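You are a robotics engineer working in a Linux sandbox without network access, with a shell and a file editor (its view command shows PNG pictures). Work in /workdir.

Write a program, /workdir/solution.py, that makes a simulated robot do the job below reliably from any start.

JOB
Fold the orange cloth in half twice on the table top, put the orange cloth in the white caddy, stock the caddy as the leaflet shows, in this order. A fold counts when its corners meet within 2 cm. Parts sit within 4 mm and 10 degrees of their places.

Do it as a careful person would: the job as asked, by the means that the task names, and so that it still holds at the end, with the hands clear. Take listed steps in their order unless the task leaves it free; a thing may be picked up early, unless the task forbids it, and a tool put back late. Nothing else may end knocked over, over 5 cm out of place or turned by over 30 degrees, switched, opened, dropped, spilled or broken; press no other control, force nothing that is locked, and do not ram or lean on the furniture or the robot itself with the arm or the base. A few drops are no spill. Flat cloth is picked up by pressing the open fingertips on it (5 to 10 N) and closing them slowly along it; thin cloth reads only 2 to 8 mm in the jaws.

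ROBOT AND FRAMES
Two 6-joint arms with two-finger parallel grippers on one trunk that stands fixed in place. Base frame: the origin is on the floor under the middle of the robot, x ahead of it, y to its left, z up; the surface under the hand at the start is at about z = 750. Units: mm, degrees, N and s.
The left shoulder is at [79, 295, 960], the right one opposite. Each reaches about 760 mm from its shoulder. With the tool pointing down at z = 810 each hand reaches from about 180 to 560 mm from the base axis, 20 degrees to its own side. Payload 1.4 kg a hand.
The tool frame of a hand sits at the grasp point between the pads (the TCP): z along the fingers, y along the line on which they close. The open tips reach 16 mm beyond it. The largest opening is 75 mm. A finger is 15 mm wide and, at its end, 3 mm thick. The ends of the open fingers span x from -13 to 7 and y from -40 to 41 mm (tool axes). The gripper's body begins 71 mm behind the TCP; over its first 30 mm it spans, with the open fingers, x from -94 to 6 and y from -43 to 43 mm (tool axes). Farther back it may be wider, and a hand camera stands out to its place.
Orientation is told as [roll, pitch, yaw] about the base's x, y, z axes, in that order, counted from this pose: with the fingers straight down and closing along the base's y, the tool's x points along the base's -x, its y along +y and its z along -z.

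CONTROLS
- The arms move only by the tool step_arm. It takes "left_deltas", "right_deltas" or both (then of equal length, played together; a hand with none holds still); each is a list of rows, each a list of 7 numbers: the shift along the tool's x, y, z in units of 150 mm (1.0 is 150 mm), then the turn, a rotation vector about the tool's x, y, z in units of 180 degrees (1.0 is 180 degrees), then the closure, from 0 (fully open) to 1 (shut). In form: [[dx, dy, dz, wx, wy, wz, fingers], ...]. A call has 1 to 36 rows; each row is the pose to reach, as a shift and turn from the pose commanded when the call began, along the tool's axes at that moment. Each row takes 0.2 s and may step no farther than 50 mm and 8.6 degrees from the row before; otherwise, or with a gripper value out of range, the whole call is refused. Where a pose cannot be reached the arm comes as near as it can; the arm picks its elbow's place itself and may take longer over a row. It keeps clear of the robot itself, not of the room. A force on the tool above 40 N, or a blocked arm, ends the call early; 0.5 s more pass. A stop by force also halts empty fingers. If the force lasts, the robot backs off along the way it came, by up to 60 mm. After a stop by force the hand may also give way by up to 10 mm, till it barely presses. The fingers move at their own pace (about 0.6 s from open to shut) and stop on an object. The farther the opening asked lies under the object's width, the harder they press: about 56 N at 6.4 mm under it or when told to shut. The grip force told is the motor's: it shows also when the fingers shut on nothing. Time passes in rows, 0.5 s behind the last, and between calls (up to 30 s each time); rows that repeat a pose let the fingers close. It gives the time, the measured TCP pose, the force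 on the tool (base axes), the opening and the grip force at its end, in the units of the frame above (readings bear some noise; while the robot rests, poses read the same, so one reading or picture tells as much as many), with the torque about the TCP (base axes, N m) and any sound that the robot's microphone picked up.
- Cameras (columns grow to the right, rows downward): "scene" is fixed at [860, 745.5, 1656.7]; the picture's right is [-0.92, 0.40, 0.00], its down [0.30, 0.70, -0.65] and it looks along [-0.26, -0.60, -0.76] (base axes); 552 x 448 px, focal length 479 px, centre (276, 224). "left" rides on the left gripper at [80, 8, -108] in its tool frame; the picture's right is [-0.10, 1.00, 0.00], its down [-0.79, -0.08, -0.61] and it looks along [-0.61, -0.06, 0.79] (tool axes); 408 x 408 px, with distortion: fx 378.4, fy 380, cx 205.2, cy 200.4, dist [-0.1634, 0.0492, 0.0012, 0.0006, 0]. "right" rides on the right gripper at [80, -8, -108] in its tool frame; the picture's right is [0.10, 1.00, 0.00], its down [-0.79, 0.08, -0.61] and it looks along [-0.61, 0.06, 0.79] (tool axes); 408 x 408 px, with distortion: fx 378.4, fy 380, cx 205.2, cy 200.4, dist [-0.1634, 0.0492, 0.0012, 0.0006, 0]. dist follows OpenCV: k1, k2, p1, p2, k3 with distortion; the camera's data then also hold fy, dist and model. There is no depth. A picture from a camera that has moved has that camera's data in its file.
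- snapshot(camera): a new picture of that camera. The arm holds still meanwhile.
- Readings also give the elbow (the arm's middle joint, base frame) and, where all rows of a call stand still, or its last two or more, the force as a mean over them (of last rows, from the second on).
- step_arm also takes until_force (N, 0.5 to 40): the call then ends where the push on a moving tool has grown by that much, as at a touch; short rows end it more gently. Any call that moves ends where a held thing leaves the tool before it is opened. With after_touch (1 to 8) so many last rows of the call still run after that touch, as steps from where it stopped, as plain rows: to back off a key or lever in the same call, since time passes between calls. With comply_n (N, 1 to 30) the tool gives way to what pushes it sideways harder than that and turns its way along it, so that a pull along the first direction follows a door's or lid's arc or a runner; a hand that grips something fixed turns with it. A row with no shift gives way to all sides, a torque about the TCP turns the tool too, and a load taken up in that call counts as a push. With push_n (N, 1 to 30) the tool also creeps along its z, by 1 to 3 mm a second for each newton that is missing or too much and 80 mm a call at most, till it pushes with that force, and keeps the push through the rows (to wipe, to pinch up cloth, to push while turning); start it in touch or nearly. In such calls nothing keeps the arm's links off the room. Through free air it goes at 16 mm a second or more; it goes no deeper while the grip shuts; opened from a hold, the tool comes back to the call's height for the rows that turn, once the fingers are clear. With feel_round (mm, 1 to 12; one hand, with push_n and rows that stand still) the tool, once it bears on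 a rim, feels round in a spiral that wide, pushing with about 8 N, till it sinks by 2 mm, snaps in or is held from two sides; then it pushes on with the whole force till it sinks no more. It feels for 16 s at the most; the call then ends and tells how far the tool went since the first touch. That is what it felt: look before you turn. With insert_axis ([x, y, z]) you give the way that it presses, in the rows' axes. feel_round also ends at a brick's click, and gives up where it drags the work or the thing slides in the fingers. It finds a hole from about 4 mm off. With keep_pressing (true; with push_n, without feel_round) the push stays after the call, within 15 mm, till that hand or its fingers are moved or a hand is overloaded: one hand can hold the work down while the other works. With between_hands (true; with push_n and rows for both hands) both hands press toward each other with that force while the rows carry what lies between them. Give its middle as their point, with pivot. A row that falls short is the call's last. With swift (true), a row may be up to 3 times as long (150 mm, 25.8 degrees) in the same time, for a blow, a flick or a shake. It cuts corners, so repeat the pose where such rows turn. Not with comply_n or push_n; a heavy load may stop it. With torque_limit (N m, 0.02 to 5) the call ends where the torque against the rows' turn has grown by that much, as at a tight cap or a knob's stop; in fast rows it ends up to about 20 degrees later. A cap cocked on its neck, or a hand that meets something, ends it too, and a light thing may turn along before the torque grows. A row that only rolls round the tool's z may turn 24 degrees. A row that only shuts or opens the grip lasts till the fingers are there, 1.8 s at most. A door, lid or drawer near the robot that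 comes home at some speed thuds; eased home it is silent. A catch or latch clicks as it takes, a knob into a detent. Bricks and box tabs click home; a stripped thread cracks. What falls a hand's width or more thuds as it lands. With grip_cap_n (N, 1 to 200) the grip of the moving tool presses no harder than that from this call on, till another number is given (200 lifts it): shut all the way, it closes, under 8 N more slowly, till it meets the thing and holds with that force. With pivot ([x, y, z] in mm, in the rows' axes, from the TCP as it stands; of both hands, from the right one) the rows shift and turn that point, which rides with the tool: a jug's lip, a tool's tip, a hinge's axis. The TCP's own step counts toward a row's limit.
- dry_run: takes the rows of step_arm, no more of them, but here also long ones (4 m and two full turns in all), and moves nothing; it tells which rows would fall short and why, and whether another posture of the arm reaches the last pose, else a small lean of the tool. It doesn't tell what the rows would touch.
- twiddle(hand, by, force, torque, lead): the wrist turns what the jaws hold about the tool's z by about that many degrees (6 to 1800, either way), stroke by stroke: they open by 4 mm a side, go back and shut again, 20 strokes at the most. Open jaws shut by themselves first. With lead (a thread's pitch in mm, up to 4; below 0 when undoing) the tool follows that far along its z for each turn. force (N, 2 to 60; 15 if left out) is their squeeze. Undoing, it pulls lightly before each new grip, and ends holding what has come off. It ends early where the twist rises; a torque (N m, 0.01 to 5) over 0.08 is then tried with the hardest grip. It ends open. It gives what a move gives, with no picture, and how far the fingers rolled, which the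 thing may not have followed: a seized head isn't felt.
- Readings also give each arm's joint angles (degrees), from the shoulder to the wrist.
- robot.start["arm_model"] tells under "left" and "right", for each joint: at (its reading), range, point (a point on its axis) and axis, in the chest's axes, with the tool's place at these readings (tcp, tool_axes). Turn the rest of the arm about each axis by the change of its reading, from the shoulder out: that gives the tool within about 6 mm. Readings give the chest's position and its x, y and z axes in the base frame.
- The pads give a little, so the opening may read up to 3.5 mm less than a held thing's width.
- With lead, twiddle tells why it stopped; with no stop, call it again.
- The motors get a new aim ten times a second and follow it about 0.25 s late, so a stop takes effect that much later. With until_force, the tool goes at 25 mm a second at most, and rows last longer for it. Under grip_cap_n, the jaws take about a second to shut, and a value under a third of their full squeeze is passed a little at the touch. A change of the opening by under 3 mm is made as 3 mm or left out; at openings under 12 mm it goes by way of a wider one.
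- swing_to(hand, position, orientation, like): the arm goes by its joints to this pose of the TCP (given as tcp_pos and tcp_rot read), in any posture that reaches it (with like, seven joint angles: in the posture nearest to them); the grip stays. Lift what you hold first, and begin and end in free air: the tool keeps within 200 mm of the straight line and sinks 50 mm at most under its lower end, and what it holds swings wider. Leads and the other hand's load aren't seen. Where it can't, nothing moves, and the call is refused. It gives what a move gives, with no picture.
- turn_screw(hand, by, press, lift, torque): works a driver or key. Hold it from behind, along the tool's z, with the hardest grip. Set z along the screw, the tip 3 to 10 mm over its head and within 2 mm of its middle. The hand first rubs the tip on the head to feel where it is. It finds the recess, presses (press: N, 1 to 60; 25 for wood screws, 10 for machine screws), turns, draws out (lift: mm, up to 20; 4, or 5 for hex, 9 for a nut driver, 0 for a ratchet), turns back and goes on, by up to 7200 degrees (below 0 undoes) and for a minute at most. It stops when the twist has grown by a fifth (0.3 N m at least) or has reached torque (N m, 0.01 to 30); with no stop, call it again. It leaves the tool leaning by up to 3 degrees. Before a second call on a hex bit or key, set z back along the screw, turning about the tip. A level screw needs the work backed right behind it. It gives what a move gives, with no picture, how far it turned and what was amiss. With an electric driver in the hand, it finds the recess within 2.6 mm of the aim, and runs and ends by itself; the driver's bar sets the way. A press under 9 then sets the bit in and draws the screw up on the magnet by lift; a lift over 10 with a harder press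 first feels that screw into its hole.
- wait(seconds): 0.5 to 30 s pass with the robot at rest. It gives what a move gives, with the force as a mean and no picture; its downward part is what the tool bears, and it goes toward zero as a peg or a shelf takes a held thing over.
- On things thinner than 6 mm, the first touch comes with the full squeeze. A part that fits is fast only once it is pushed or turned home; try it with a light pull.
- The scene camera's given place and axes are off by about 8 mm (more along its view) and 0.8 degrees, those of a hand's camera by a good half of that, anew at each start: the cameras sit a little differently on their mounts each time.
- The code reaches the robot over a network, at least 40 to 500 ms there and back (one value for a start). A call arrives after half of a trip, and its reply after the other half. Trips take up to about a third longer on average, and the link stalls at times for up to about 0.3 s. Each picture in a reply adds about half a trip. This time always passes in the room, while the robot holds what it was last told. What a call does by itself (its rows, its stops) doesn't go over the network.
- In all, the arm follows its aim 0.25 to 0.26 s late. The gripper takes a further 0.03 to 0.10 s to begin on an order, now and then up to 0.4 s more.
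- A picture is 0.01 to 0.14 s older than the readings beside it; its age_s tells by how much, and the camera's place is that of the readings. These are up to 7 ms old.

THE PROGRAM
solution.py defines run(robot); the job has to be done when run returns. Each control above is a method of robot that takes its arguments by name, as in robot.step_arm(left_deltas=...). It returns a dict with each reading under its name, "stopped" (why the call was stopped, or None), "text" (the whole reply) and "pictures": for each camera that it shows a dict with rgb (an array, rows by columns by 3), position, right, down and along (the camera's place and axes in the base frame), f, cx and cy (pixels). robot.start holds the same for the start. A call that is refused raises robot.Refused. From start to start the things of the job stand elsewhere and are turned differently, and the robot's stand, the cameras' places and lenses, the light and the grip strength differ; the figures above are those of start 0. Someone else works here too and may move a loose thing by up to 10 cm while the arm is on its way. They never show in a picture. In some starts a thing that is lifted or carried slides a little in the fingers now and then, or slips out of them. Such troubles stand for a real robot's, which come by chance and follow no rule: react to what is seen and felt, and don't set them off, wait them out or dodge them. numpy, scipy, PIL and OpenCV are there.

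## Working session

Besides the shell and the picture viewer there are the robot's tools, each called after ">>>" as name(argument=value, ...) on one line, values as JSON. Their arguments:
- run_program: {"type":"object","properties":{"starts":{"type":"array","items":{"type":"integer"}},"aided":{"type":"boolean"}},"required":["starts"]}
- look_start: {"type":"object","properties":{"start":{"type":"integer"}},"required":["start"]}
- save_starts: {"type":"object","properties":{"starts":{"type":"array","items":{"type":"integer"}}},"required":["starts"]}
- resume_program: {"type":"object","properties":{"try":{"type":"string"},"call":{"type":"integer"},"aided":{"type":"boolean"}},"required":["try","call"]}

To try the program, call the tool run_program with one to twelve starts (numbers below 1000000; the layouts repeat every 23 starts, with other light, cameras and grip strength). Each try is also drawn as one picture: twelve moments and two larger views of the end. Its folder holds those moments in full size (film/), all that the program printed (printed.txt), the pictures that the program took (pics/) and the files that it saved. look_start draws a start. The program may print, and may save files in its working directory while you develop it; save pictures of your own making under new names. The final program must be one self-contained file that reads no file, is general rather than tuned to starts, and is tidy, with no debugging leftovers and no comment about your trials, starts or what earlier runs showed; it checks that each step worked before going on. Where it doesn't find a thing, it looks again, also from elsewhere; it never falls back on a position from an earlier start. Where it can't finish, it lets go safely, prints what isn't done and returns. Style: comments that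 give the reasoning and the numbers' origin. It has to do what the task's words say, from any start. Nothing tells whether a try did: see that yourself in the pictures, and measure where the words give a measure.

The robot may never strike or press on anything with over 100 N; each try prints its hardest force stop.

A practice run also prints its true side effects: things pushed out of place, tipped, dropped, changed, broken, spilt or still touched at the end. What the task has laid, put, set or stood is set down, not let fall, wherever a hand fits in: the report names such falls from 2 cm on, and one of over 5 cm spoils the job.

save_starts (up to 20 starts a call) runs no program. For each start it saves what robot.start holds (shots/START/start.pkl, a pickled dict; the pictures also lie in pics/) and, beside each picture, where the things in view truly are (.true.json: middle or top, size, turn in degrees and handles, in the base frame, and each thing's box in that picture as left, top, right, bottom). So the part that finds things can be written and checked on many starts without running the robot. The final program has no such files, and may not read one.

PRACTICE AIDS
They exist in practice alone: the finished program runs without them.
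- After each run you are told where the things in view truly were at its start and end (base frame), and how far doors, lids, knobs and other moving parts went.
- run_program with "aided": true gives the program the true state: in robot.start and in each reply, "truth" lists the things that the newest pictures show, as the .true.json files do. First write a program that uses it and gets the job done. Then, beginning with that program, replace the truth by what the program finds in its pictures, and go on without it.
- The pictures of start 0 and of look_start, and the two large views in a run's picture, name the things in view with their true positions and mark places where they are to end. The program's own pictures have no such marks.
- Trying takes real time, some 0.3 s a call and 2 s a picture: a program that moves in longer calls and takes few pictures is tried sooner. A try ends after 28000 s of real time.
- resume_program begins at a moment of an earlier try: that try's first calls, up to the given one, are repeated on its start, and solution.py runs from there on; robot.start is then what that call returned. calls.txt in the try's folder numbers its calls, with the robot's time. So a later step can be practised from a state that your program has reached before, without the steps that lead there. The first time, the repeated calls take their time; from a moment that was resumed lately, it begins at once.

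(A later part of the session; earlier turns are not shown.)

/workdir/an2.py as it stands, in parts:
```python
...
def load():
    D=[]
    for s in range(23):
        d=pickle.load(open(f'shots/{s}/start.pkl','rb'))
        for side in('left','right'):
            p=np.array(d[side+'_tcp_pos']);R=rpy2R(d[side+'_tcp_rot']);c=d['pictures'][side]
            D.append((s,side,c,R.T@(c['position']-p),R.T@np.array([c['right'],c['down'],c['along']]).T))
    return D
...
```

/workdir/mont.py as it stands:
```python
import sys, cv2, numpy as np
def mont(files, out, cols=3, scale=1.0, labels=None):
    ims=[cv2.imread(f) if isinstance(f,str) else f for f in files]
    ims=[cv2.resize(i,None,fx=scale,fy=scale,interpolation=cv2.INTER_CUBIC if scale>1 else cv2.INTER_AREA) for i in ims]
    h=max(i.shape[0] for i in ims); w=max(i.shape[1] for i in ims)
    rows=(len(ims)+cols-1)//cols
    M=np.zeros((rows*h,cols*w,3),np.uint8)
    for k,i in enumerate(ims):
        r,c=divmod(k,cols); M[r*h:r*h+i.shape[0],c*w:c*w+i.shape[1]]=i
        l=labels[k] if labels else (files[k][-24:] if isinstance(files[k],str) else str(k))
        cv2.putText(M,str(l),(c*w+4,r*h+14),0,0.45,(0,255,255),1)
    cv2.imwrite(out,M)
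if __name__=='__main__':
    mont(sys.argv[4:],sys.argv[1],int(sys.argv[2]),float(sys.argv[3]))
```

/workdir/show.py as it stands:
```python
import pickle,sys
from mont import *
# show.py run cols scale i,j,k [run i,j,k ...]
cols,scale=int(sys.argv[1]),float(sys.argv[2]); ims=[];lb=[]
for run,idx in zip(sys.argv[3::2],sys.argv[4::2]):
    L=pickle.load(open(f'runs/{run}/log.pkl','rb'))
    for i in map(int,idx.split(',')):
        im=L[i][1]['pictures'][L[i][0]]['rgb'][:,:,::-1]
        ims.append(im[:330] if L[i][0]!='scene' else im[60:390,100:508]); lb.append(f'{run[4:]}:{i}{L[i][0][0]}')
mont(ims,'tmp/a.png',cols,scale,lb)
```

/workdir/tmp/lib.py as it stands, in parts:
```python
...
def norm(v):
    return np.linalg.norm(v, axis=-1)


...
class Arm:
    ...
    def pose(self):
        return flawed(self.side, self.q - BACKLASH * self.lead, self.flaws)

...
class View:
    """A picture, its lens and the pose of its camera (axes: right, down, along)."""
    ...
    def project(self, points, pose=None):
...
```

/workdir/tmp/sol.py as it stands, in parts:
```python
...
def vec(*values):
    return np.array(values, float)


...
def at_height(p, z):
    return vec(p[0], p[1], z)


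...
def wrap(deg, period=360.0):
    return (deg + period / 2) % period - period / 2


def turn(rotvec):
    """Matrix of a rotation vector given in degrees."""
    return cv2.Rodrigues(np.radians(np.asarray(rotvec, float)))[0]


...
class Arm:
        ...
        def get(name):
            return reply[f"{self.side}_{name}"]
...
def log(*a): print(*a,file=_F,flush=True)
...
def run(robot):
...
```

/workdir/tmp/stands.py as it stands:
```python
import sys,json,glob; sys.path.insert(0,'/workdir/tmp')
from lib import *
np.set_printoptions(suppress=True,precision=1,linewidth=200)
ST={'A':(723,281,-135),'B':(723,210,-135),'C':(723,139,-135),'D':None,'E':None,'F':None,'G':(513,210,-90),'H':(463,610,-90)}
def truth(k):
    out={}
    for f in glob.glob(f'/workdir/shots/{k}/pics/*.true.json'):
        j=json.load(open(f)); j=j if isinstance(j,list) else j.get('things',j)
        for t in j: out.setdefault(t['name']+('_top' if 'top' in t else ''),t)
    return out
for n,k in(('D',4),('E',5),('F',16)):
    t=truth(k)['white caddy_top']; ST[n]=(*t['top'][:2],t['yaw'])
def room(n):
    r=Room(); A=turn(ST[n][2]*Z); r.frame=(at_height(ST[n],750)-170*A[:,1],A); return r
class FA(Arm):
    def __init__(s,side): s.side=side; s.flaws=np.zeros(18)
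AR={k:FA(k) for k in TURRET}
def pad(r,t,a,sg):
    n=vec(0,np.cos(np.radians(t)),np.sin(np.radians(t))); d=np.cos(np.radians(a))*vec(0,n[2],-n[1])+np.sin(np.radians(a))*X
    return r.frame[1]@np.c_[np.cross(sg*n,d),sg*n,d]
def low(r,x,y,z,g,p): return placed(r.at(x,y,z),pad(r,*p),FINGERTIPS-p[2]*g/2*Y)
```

```bash
cd /workdir; for s in 8 54 0 21 17; do echo $s; grep -E "STATE F1|TEST" runs/021_start$s/log.txt | cut -c1-200; done; for s in 8 31 77; do echo $s; grep -E "STATE (start|dragged|scooped)|^scoop|reach" runs/021_start$s/log.txt | head -14| cut -c1-130; done
```

```text
8
STATE F1 41 [[120, -20, -22], [356, -34, -34], [352, -27, -33], [114, 5, 3]] 769.0 [36, 8, 238, 243, 233, 248]
TEST crease+y 2 finger [233.  83.   7.] [-1. 34. -1.] moves [[1, 10, 17], [-4, 6, 41], [-5, 5, 35], [4, 18, 0]]
TEST left corner -y 2 finger [138.  10.   6.] [  3. -12.  -1.] moves [[3, -3, -10], [3, 1, 0], [2, 1, 0], [0, -4, 0]]
TEST right corner -x 2 finger [336.  -5.   8.] [-10.   1.   0.] moves [[0, 0, 0], [3, 0, 0], [1, 1, -1], [0, 0, 0]]
TEST right corner +y 2 finger [341.  -7.   7.] [ 0. 19.  2.] moves [[1, 1, 0], [6, 15, 3], [7, 14, 3], [0, 0, 0]]
TEST left crease -y 2 finger [155.  83.   8.] [ -0. -27.   1.] moves [[14, -16, -13], [11, 5, 0], [9, 4, 0], [8, -30, -2]]
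TEST right mid -y 2 finger [345.  44.   8.] [ -0. -27.   1.] moves [[-8, 1, 1], [-7, -28, -19], [-7, -27, -15], [-3, 1, 0]]
54
STATE F1 30 [[139, 16, 9], [385, 5, 12], [387, 7, 6], [146, 17, 3]] 765.0 [10, 7, 246, 241, 248, 239]
TEST left corner -y 8 finger [155.  35.   4.] [  2. -16.  -0.] moves [[4, -18, 0], [3, 3, 0], [4, 4, 0], [2, -19, 0]]
TEST right corner -x 8 finger [370.  27.   6.] [-11.  -0.  -0.] moves [[0, 0, 0], [0, 1, 0], [-1, 0, 0], [0, 0, 0]]
TEST right corner +y 8 finger [370.  28.   6.] [ 0. 15. -1.] moves [[1, -1, 0], [1, 13, 0], [2, 13, 0], [0, 0, 0]]
TEST left crease -y 8 finger [175.  90.   4.] [  0. -29.  -0.] moves [[13, -26, -9], [6, 4, 0], [5, 4, 0], [14, -24, -9]]
TEST right mid -y 8 finger [365.  72.   5.] [ -0. -27.   1.] moves [[-7, 1, 0], [-5, -30, 0], [-4, -30, 0], [-8, 1, 0]]
0
STATE F1 35 [[175, -22, -16], [414, -12, -3], [409, 24, 5], [166, -3, 3]] 767.0 [28, 36, 239, 245, 239, 248]
TEST left corner -y 2 finger [192.  -6.   7.] [ -1. -13.  -1.] moves [[-1, -4, -1], [1, 1, 0], [1, 1, 0], [0, -4, -1]]
TEST right corner -x 2 finger [396.   6.   6.] [-13.   4.   3.] moves [[0, 0, 0], [-6, -1, 0], [-4, 2, 0], [0, 0, 0]]
TEST right corner +y 2 finger [391.   5.   6.] [ 0. 14.  1.] moves [[1, -1, 0], [4, 8, 5], [1, 10, 0], [0, 0, 0]]
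TEST left crease -y 2 finger [206.  68.   7.] [  1. -28.   1.] moves [[25, 3, -43], [11, 5, 1], [5, 4, 0], [18, -14, -37]]
TEST right mid -y 2 finger [393.  48.   7.] [  1. -30.   1.] moves [[-16, 7, -10], [-4, -16, -25], [1, -32, -1], [-11, 6, -8]]
21
STATE F1 35 [[121, -3, -8], [344, -6, -68], [348, -16, -32], [110, 4, 3]] 786.0 [17, 38, 231, 241, 229, 245]
TEST crease+y 8 finger [233.  83.   1.] [ 2. 32. -1.] moves [[0, 0, 0], [0, 0, 0], [0, 0, 0], [0, 0, 0]]
TEST left corner -y 8 finger [140.  14.   7.] [  5. -25.  -3.] moves [[-77, -31, -727], [-339, -37, -677], [-283, 80, -698], [85, 88, -744]]
TEST right corner -x 8 finger [ -4. -28.  -4.] [-10.  -0.   2.] moves [[0, 0, 0], [0, 0, 0], [0, 0, 0], [0, 0, 0]]
TEST right corner +y 8 finger [ -5. -28.  -4.] [ 1. 12.  0.] moves [[0, 0, 0], [0, 0, 0], [0, 0, 0], [0, 0, 0]]
TEST left crease -y 8 finger [75. 57.  5.] [  2. -30.  -2.] moves [[0, 0, 0], [0, 0, 0], [0, 0, 0], [0, 0, 0]]
TEST right mid -y 8 finger [-23.   5.   3.] [  1. -28.  -7.] moves [[0, 0, 0], [0, 0, 0], [0, 0, 0], [0, 0, 0]]
17
STATE F1 30 [[145, -25, -1], [388, -14, 10], [393, 2, 7], [147, -15, -1]] 769.0 [10, 17, 243, 247, 250, 241]
TEST left corner -y 5 finger [162.  -7.   5.] [ -1. -13.  -2.] moves [[3, -9, -14], [1, 2, 0], [0, 2, 0], [1, -10, -10]]
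TEST right corner -x 5 finger [370.   5.   7.] [-14.   1.   2.] moves [[1, 0, -1], [-1, 2, 0], [-2, 2, 0], [1, 0, -1]]
8
STATE start 1 [[163, 43, 4], [412, 40, 3], [399, 286, 3], [184, 285, 3]] 776.0 [242, 246, 248, 215, 338, 334]
STATE dragged 3 [[175, -23, -6], [417, 29, 3], [361, 265, 3], [132, 211, 3]] 763.0 [238, 243, 248, 236, 344, 339]
STATE dragged 5 [[162, -20, -21], [410, -24, -10], [398, 219, 3], [158, 210, 3]] 757.0 [232, 243, 248, 241, 337, 344]
STATE dragged 7 [[159, -19, -7], [407, -24, -11], [398, 219, 3], [158, 210, 3]] 762.0 [229, 244, 248, 241, 337, 342]
STATE dragged 9 [[163, -22, -13], [409, -22, -5], [398, 219, 3], [158, 210, 3]] 757.0 [233, 241, 246, 241, 336, 342]
STATE dragged 11 [[160, -21, -10], [407, -23, -7], [398, 219, 3], [158, 210, 3]] 759.0 [232, 242, 247, 241, 338, 341]
STATE dragged 13 [[162, -22, -13], [408, -22, -5], [398, 219, 3], [158, 210, 3]] 757.0 [233, 241, 246, 241, 337, 341]
scoop right 386.0006127446379 (30, -10, -1)
scooped 3.2 [386.2   3.4   9.5]
STATE scooped 16 [[163, -23, -19], [393, -18, 49], [414, 193, 3], [174, 210, 3]] 799.0 [234, 217, 240, 241, 332, 319]
scoop left 185.34166645409246 (40, 10, -1)
scooped 5.0 [180.7   5.5  10.7]
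STATE scooped 19 [[165, 9, 8], [392, -17, 50], [405, 195, 3], [162, 186, 3]] 800.0 [177, 217, 232, 243, 304, 310]
31
STATE start 1 [[163, 43, 4], [412, 40, 3], [399, 286, 3], [184, 285, 3]] 776.0 [242, 246, 248, 215, 338, 334]
STATE dragged 3 [[171, -24, -6], [414, 24, 3], [362, 265, 3], [133, 214, 3]] 765.0 [241, 246, 248, 235, 346, 339]
STATE dragged 5 [[161, -22, -16], [409, -22, -5], [396, 222, 3], [156, 212, 3]] 757.0 [235, 245, 248, 241, 340, 345]
STATE dragged 7 [[160, -22, -11], [407, -22, -5], [396, 222, 3], [156, 212, 3]] 757.0 [235, 245, 248, 241, 340, 344]
STATE dragged 9 [[160, -22, -11], [407, -22, -5], [396, 222, 3], [156, 212, 3]] 757.0 [235, 245, 248, 241, 340, 344]
STATE dragged 11 [[160, -22, -10], [407, -22, -5], [396, 222, 3], [156, 212, 3]] 757.0 [235, 245, 248, 241, 340, 344]
STATE dragged 13 [[161, -22, -10], [407, -22, -5], [396, 222, 3], [156, 212, 3]] 757.0 [234, 245, 247, 241, 339, 344]
scoop right 385.29350596345137 (30, 0, -1)
scooped 3.4 [389.3   4.8   4.9]
STATE scooped 16 [[165, -27, -9], [409, -6, 26], [396, 222, 3], [156, 212, 3]] 776.0 [240, 230, 248, 241, 340, 336]
scoop left 186.75588001646557 (40, 10, -1)
go l [440.7 219.7 861.8] e [-6.7  4.5 -4.9] [ 1.3  0.3 -0.3] F [-1.5 -0.1  1.3] gap 48.7 t 168.5 out of reach left hand out of rea
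go l [440.3 220.1 797.3] e [-5.   3.3 59.6] [ 0.9  0.3 -0. ] F [-1.  -0.8 -0.2] gap 48.7 t 169.4 out of reach left hand out of rea
go l [456.6 203.9 755.3] e [-21.9  18.9 101.6] [ 0.7  0.4 -0.1] F [-1.   0.4  0.3] gap 48.7 t 171.8 out of reach left hand out of 
77
STATE start 1 [[163, 43, 4], [412, 40, 3], [399, 286, 3], [184, 285, 3]] 776.0 [242, 246, 248, 215, 338, 334]
STATE dragged 3 [[172, -22, -3], [416, 26, 3], [366, 265, 3], [135, 217, 3]] 764.0 [242, 245, 249, 235, 346, 340]
STATE dragged 5 [[163, -22, -10], [412, -17, -1], [397, 228, 3], [157, 215, 3]] 757.0 [237, 246, 249, 241, 342, 345]
STATE dragged 7 [[165, -22, -10], [412, -17, -1], [397, 228, 3], [157, 215, 3]] 757.0 [237, 246, 248, 241, 341, 345]
STATE dragged 9 [[165, -22, -7], [412, -18, -1], [397, 228, 3], [157, 215, 3]] 757.0 [237, 247, 247, 241, 341, 345]
scoop right 389.53614665057063 (30, 0, -1)
scooped 3.1 [389.5   1.9   7.5]
STATE scooped 12 [[168, -23, -11], [408, -12, 35], [404, 217, 3], [165, 215, 3]] 785.0 [238, 231, 245, 239, 337, 334]
scoop left 189.58430714121175 (40, 10, -1)
go l [438.9 219.2 861.8] e [-8.4 16.5  0.4] [ 3.1 -0.6 -0.8] F [-0.5  0.   0.3] gap 48.6 t 137.8 out of reach left hand out of rea
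go l [438.5 219.5 797.3] e [-6.5 15.3 65.8] [ 2.7 -0.6 -0.2] F [-0.9  0.   0.4] gap 48.6 t 138.9 out of reach left hand out of rea
go l [454.9 203.4 755.3] e [-23.5  30.8 107.6] [ 2.5 -0.6 -0.4] F [-0.8  1.2  2.1] gap 48.6 t 141.6 out of reach left hand out of 
go l [450.4 207.8 762.3] e [-18.8  26.4 100.3] [ 2.5 -0.4 -0.1] F [-0.7 -0.4  1. ] gap 26.5 t 143.2 out of reach left hand out of 
go l [450.1 208.1 766.8] e [-18.3  26.1  96. ] [ 2.5 -0.5 -0.2] F [-1.2  0.6  0.6] gap 12.5 t 144.6 out of reach left hand out of 
```

```bash
cd /workdir; for s in 54 0 17; do echo $s; grep -E "in hand|hands|STATE (swept|back|laid|F1)" runs/021_start$s/log.txt | cut -c1-130 | sed 's/np.float64//g;s/array//g'; done; python3 -c "
import pickle
L=pickle.load(open('runs/021_start54/log.pkl','rb')); print(' '.join(f'{i}{l[0][0]}' for i,l in enumerate(L)))"
```

```text
54
in hand [ 18.7 -11.5  26. ] 20.850300628033267 22.44284254437287
in hand [-18.9 -19.8  25.2] -18.854994137814742 24.262752965636682
STATE swept 15 [[158, 162, 89], [399, 184, 110], [392, 14, 9], [151, 31, 3]] 860.0 [156, 198, 242, 241, 287, 310]
hands [([167.3, 197.7,  91.8]), ([377.2, 196.5,  84.1])] [(193.74983733724693), (197.80631773916875)
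STATE back 16 [[145, 41, 79], [392, 41, 80], [392, 33, 9], [151, 22, 3]] 830.0 [78, 72, 247, 241, 257, 254]
STATE swept 20 [[156, 157, 90], [398, 169, 109], [385, -1, 11], [144, 24, 3]] 860.0 [159, 197, 243, 242, 289, 311]
hands [([166.5, 190.9,  89.7]), ([376.4, 181.7,  83.4])] [(187.97809115163767), (183.54929017932096)
STATE back 21 [[145, 42, 80], [393, 43, 79], [386, 12, 11], [144, 19, 3]] 830.0 [80, 75, 248, 242, 253, 261]
STATE laid 24 [[139, 41, 45], [387, 31, 36], [388, 18, 8], [144, 19, 3]] 795.0 [48, 31, 249, 244, 253, 245]
hands [([161. ,  54.5,  15.1]), ([366.1,  39.2,  10.3])]
STATE F1 30 [[139, 16, 9], [385, 5, 12], [387, 7, 6], [146, 17, 3]] 765.0 [10, 7, 246, 241, 248, 239]
0
in hand [  7.8 -22.1  42.6] 23.386992679978903 20.82099403674968
in hand [-17.  -17.6  19.3] -17.02720043062635 24.73218917668858
STATE swept 15 [[166, 164, 86], [389, 150, 127], [416, 30, 10], [174, 34, 3]] 877.0 [154, 170, 227, 242, 293, 274]
hands [([168.7, 199.7,  91.9]), ([383.8, 174.7,  86. ])] [(200.26306548585924), (175.93335672375784)
STATE back 16 [[149, 43, 81], [375, 45, 103], [413, 50, 9], [173, 22, 3]] 853.0 [84, 101, 227, 241, 273, 227]
STATE swept 20 [[169, 157, 85], [381, 121, 131], [412, 5, 10], [170, 20, 3]] 881.0 [159, 171, 220, 242, 296, 267]
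hands [([170.4, 192.2,  90.4]), ([383.1, 145.9,  85.5])] [(194.49131930025), (148.0998789651283)]
STATE back 21 [[151, 43, 81], [375, 46, 103], [411, 31, 10], [170, 13, 3]] 853.0 [86, 101, 226, 242, 270, 231]
STATE swept 25 [[177, 157, 93], [380, 108, 131], [404, -8, 10], [163, 17, 3]] 881.0 [168, 170, 212, 242, 293, 268]
hands [([171.4, 191.5,  88.5]), ([382.1, 133. ,  85.3])] [(196.07348363898086), (135.5399076801282)]
STATE back 26 [[159, 43, 85], [374, 46, 104], [405, 18, 10], [163, 9, 3]] 854.0 [89, 103, 216, 242, 259, 237]
STATE laid 29 [[173, 29, 49], [383, 72, 66], [408, 22, 10], [166, 0, 3]] 816.0 [55, 79, 214, 243, 238, 237]
hands [([180.6,  36.9,  15.5]), ([388.6,  68.3,  12.8])]
STATE F1 35 [[175, -22, -16], [414, -12, -3], [409, 24, 5], [166, -3, 3]] 767.0 [28, 36, 239, 245, 239, 248]
17
in hand [ 19.6 -13.5  21.3] 21.63649148152564 19.646882704388528
in hand [-9.8 -2.6  5.5] -20.810405437514248 22.47220505424423
STATE swept 15 [[164, 218, 88], [399, 190, 105], [376, 25, 11], [138, 50, 3]] 856.0 [190, 191, 237, 239, 297, 313]
hands [([174.2, 221.4,  83.4]), ([377.7, 200.3,  82.9])] [(222.12291862009522), (201.32740108047057)
STATE back 16 [[164, 57, 58], [400, 51, 76], [376, 25, 11], [138, 50, 3]] 828.0 [61, 74, 237, 239, 219, 272]
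STATE swept 20 [[162, 186, 84], [399, 176, 102], [392, 7, 11], [150, 8, 3]] 853.0 [196, 192, 238, 242, 300, 316]
hands [([172.2, 188.3,  79. ]), ([377.5, 187.3,  79.3])] [(194.12291862009522), (193.3274010804706)]
STATE back 21 [[165, 58, 58], [400, 50, 75], [392, 7, 11], [150, 8, 3]] 828.0 [76, 78, 236, 242, 237, 264]
STATE laid 24 [[154, 19, 14], [389, 29, 34], [391, 11, 7], [148, -3, 4]] 785.0 [25, 33, 236, 243, 237, 245]
hands [([163.9,  18.1,   8.6]), ([367. ,  33.7,   9.1])]
STATE F1 30 [[145, -25, -1], [388, -14, 10], [393, 2, 7], [147, -15, -1]] 769.0 [10, 17, 243, 247, 250, 241]
0l 1s 2l 3s 4l 5s 6l 7s 8r 9r 10s 11l 12l 13s 14s 15s 16s 17l 18r 19s 20s 21s 22l 23r 24s 25l 26r 27l 28r 29l 30s 31l 32s 33l 34s 35l 36s 37l 38s 39l 40s
```

```bash
cd /workdir; python3 show.py 4 0.8 021_start54 8,9,18,26,11,12,17,25 021_start17 9,12,17,18
```

```text
(no output)
```

View /workdir/tmp/a.png

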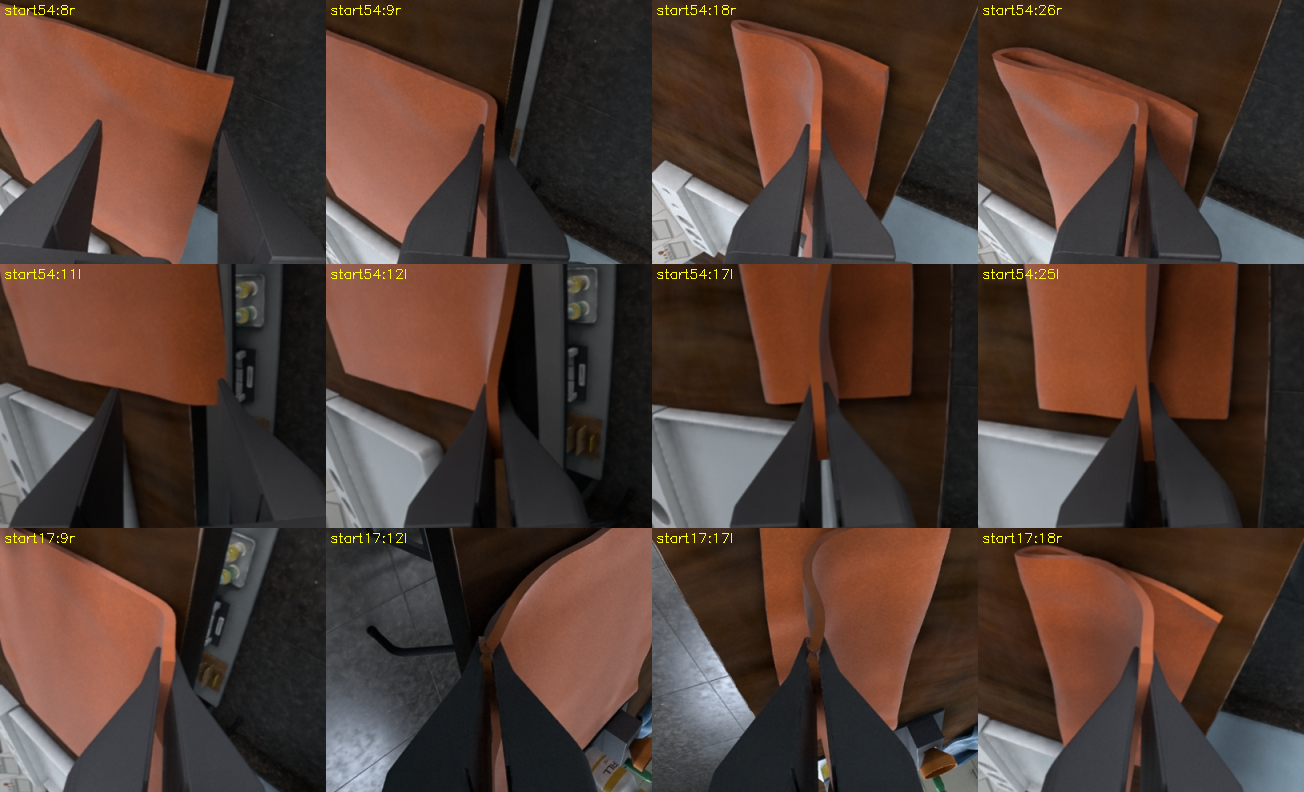

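```bash
cd /workdir; for r in 018_start8 019_start17 020_start17 020_start8 021_start8 021_start77; do echo $r $(stat -c '%w' runs/$r/log.txt | cut -c12-19) $(stat -c '%y' runs/$r/log.txt runs/$r/film.png| cut -c12-19); done; python3 - <<'EOF'
import pickle,numpy as np
from mont import *
ims=[];lb=[]
for run,idx in(('021_start54',(4,8,11,35)),('021_start17',(2,8,9,11)),('021_start21',(2,8,11,17))):
    L=pickle.load(open(f'runs/{run}/log.pkl','rb'))
    for i in idx:
        im=L[i][1]['pictures'][L[i][0]]['rgb'][:,:,::-1]; ims.append((255*(im/255.)**.5).astype(np.uint8)[:340]); lb.append(f'{run[9:]}:{i}{L[i][0][0]}')
mont(ims,'tmp/a.png',4,.8,lb)
EOF
```

```text
018_start8 00:52:05 00:55:19 00:00:00
019_start17 01:00:32 01:00:32 00:00:00
020_start17 01:18:59 01:35:55 00:00:00
020_start8 01:18:57 01:34:46 00:00:00
021_start8 01:49:18 02:13:14 00:00:00
021_start77 01:49:16 01:55:39 00:00:00
```

View /workdir/tmp/a.png

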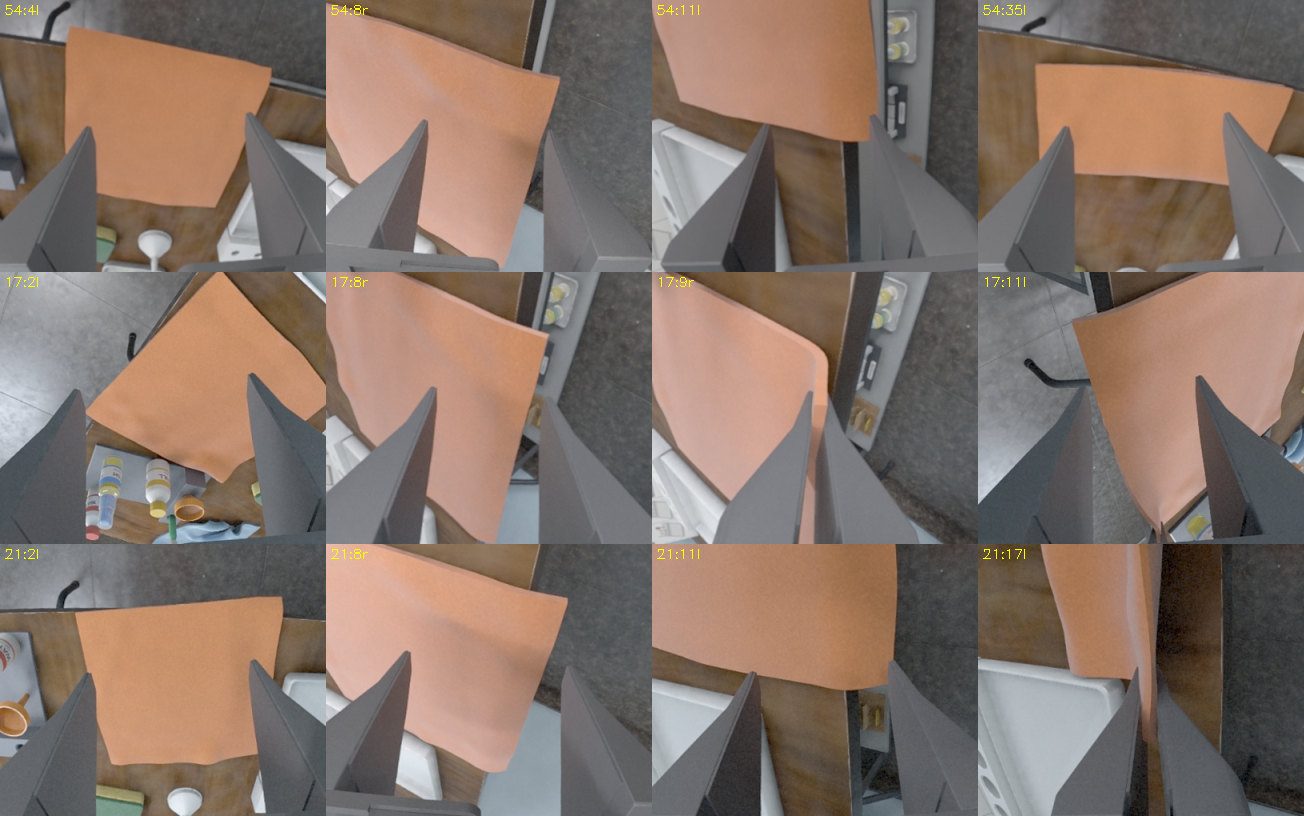

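```bash
cd /workdir; cat > tmp/parts.py <<'EOF'
from stands import *
names=['sealed blue spray','small refill bottle','small water bottle','orange funnel','neck brush','kit board']
for k in range(23):
    T=truth(k); c=T.get('white caddy_top')
    if c is None: print(k,'no caddy'); continue
    A=turn(c['yaw']*Z); o=at_height(c['top'],750)-170*A[:,1]; line=f'{k:2d}'
    for n in names:
        t=T.get(n)
        if t is None: line+=' | -'; continue
        p=(vec(*t['centre'])-o)@A; line+=f" | {p[0]:.0f},{p[1]:.0f},{p[2]:.0f}"+(f" y{wrap(t['yaw']-c['yaw']):.0f}" if n=='kit board' or (p[2]<25 and 'funnel' not in n) else '')
    print(line)
print({n:{a:b for a,b in truth(8)[n].items() if a!='box'} for n in names})
EOF
cd tmp; python3 parts.py
```

```text
 0 | 453,46,64 | 484,129,50 | 530,87,50 | 499,198,37 | 564,187,62 | 516,129,19 y-9
 1 | 560,96,64 | 480,125,50 | 448,34,44 | 481,218,37 | 547,218,62 | 509,153,19 y0
 2 | 540,145,64 | 554,78,50 | 499,79,50 | 455,41,31 | 547,215,62 | 505,153,19 y-5
 3 | 484,132,64 | 546,61,50 | 457,78,50 | 507,200,37 | 571,183,62 | 517,131,19 y-15
 4 | 582,162,64 | 391,125,21 y-158 | 516,128,50 | 494,219,37 | 559,220,62 | 523,155,19 y1
 5 | 569,145,64 | 408,116,18 y84 | 530,26,44 | 451,227,31 | 576,215,62 | 533,153,19 y-4
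 6 | 384,78,20 y68 | 478,135,50 | 540,52,50 | 522,200,37 | 586,186,62 | 535,131,19 y-12
 7 | 638,89,16 y-104 | 519,132,50 | 520,67,50 | 459,207,37 | 561,207,62 | 508,154,19 y-14
 8 | 581,134,64 | 516,142,50 | 537,71,50 | 449,244,31 | 575,203,62 | 544,135,19 y6
 9 | 658,92,15 y93 | 576,157,50 | 475,75,50 | 454,246,31 | 558,205,62 | 520,140,19 y0
10 | 648,184,15 y100 | 392,118,21 y106 | 552,57,50 | 476,206,37 | 540,218,62 | 514,147,19 y10
11 | 660,92,15 y99 | 499,133,50 | 531,63,50 | 450,70,31 | 569,204,62 | 531,138,19 y1
12 | 462,236,64 | 575,84,50 | 470,143,50 | 452,31,31 | 559,202,62 | 522,137,19 y0
13 no caddy
14 | 383,19,16 y106 | 474,102,50 | 651,148,18 y92 | 449,236,31 | 558,205,62 | 520,140,19 y0
15 | 644,186,16 y91 | 392,47,21 y96 | 643,103,18 y-86 | 479,211,37 | 545,217,62 | 513,149,19 y5
16 | 574,167,64 | 389,150,21 y85 | 474,55,50 | 492,212,37 | 557,210,62 | 516,146,19 y-3
17 | 477,59,64 | 447,124,50 | 562,74,50 | 456,188,37 | 521,202,62 | 497,131,19 y12
18 | 558,140,64 | 462,58,50 | 525,67,50 | 455,251,31 | 573,183,62 | 527,124,19 y-8
19 | 541,172,64 | 554,97,50 | 482,59,50 | 457,137,37 | 547,224,62 | 511,158,19 y3
20 | 590,133,64 | 406,114,21 y-78 | 497,52,50 | 497,202,37 | 562,212,62 | 535,142,19 y9
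21 | 574,116,64 | 644,56,18 y84 | 491,41,50 | 480,116,37 | 559,187,62 | 520,122,19 y-1
22 | 592,149,58 | 456,59,50 | 457,153,50 | 489,217,37 | 555,212,62 | 512,150,19 y-4
{'sealed blue spray': {'name': 'sealed blue spray', 'centre': [287.0, -175.0, 814.0], 'size': [31.0, 31.0, 116.0], 'yaw': -39.0, 'tilt': 0, 'foot_top_z': [756.0, 871.0]}, 'small refill bottle': {'name': 'small refill bottle', 'centre': [338.0, -135.0, 800.0], 'size': [36.0, 36.0, 89.0], 'yaw': -66.0, 'tilt': 0, 'foot_top_z': [756.0, 845.0]}, 'small water bottle': {'name': 'small water bottle', 'centre': [273.0, -100.0, 800.0], 'size': [36.0, 36.0, 89.0], 'yaw': 128.0, 'tilt': 0, 'foot_top_z': [756.0, 845.0]}, 'orange funnel': {'name': 'orange funnel', 'centre': [458.0, -160.0, 781.0], 'size': [46.0, 46.0, 62.0], 'yaw': -48.0, 'tilt': 0, 'foot_top_z': [750.0, 812.0]}, 'neck brush': {'name': 'neck brush', 'centre': [340.0, -220.0, 812.0], 'size': [13.0, 13.0, 113.0], 'yaw': -39.0, 'tilt': 0, 'foot_top_z': [756.0, 869.0]}, 'kit board': {'name': 'kit board', 'centre': [313.0, -150.0, 769.0], 'size': [120.0, 200.0, 38.0], 'yaw': -129.0, 'tilt': 0, 'foot_top_z': [750.0, 788.0]}}
```

```bash
cd /workdir; cat > tmp/kitpics.py <<'EOF'
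from stands import *
sys.path.insert(0,'/workdir')
import pickle
from mont import *
ims=[];lb=[]
for k in range(23):
    T=truth(k); s=pickle.load(open(f'/workdir/shots/{k}/start.pkl','rb'))
    for cam in('right','left'):
        v=View(s['pictures'][cam]); t=T.get('orange funnel')
        if t is None: continue
        u=v.project(vec(*t['centre'])); b=v.project(vec(*T['kit board']['centre']))
        if 40<u[0]<368 and 30<u[1]<250 and ((t['centre']-v.pose[0])@v.pose[1][:,2])>0: print(k,cam,u.round(),t['centre'][2],round(norm(t['centre']-v.pose[0])))
EOF
cd tmp; python3 kitpics.py; cd ..; python3 - <<'EOF'
import pickle,glob,sys
sys.path.insert(0,'tmp')
from lib import *
for f in sorted(glob.glob('runs/*/log.pkl')):
    try: L=pickle.load(open(f,'rb'))
    except Exception: continue
    out=[]
    for i,l in enumerate(L):
        if l[0]=='scene' or 'truth' not in l[1]: continue
        for t in l[1]['truth']:
            if t['name']=='orange funnel':
                v=View(l[1]['pictures'][l[0]]); u=v.project(vec(*t['centre'])); d=norm(t['centre']-v.pose[0])
                if 50<u[0]<358 and 40<u[1]<170 and d<330: out.append((i,round(d),int(t['centre'][2])))
    if out: print(f,out[:6])
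EOF
```

```text
0 right [223. 140.] 787.0 335
1 right [181. 150.] 787.0 396
2 left [90. 77.] 781.0 332
3 right [186. 124.] 787.0 327
4 right [135. 137.] 787.0 336
7 left [ 47. 226.] 787.0 430
8 right [179. 209.] 781.0 384
9 right [193. 186.] 781.0 429
11 right [309.  85.] 781.0 330
13 left [ 79. 245.] 787.0 517
15 right [177. 142.] 787.0 396
16 right [178. 120.] 787.0 348
19 right [247.  97.] 787.0 319
20 left [ 84. 244.] 787.0 516
21 left [ 67. 190.] 787.0 459
22 right [200. 157.] 787.0 404
runs/006_start0/log.pkl [(12, 320, 787), (13, 284, 787)]
runs/015_start77/log.pkl [(33, 258, 781)]
runs/015_start8/log.pkl [(33, 280, 765), (34, 293, 765)]
runs/018_start19/log.pkl [(6, 254, 787), (7, 246, 787)]
runs/018_start3/log.pkl [(12, 279, 787), (13, 279, 787)]
runs/018_start8/log.pkl [(4, 294, 781), (5, 294, 781)]
```

```bash
cd /workdir; cat > tmp/kitpics.py <<'EOF'
from stands import *
sys.path.insert(0,'/workdir')
import pickle
from mont import *
ims=[];lb=[]
for k,cam in((0,'right'),(2,'left'),(3,'right'),(4,'right'),(8,'right'),(11,'right'),(19,'right'),(15,'right')):
    s=pickle.load(open(f'/workdir/shots/{k}/start.pkl','rb')); im=s['pictures'][cam]['rgb'][:330,:,::-1]
    ims.append((255*(im/255.)**.7).astype(np.uint8)); lb.append(f'{k}{cam[0]}')
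mont(ims,'/workdir/tmp/a.png',4,.9,lb)
EOF
cd tmp; python3 kitpics.py
```

```text
(no output)
```

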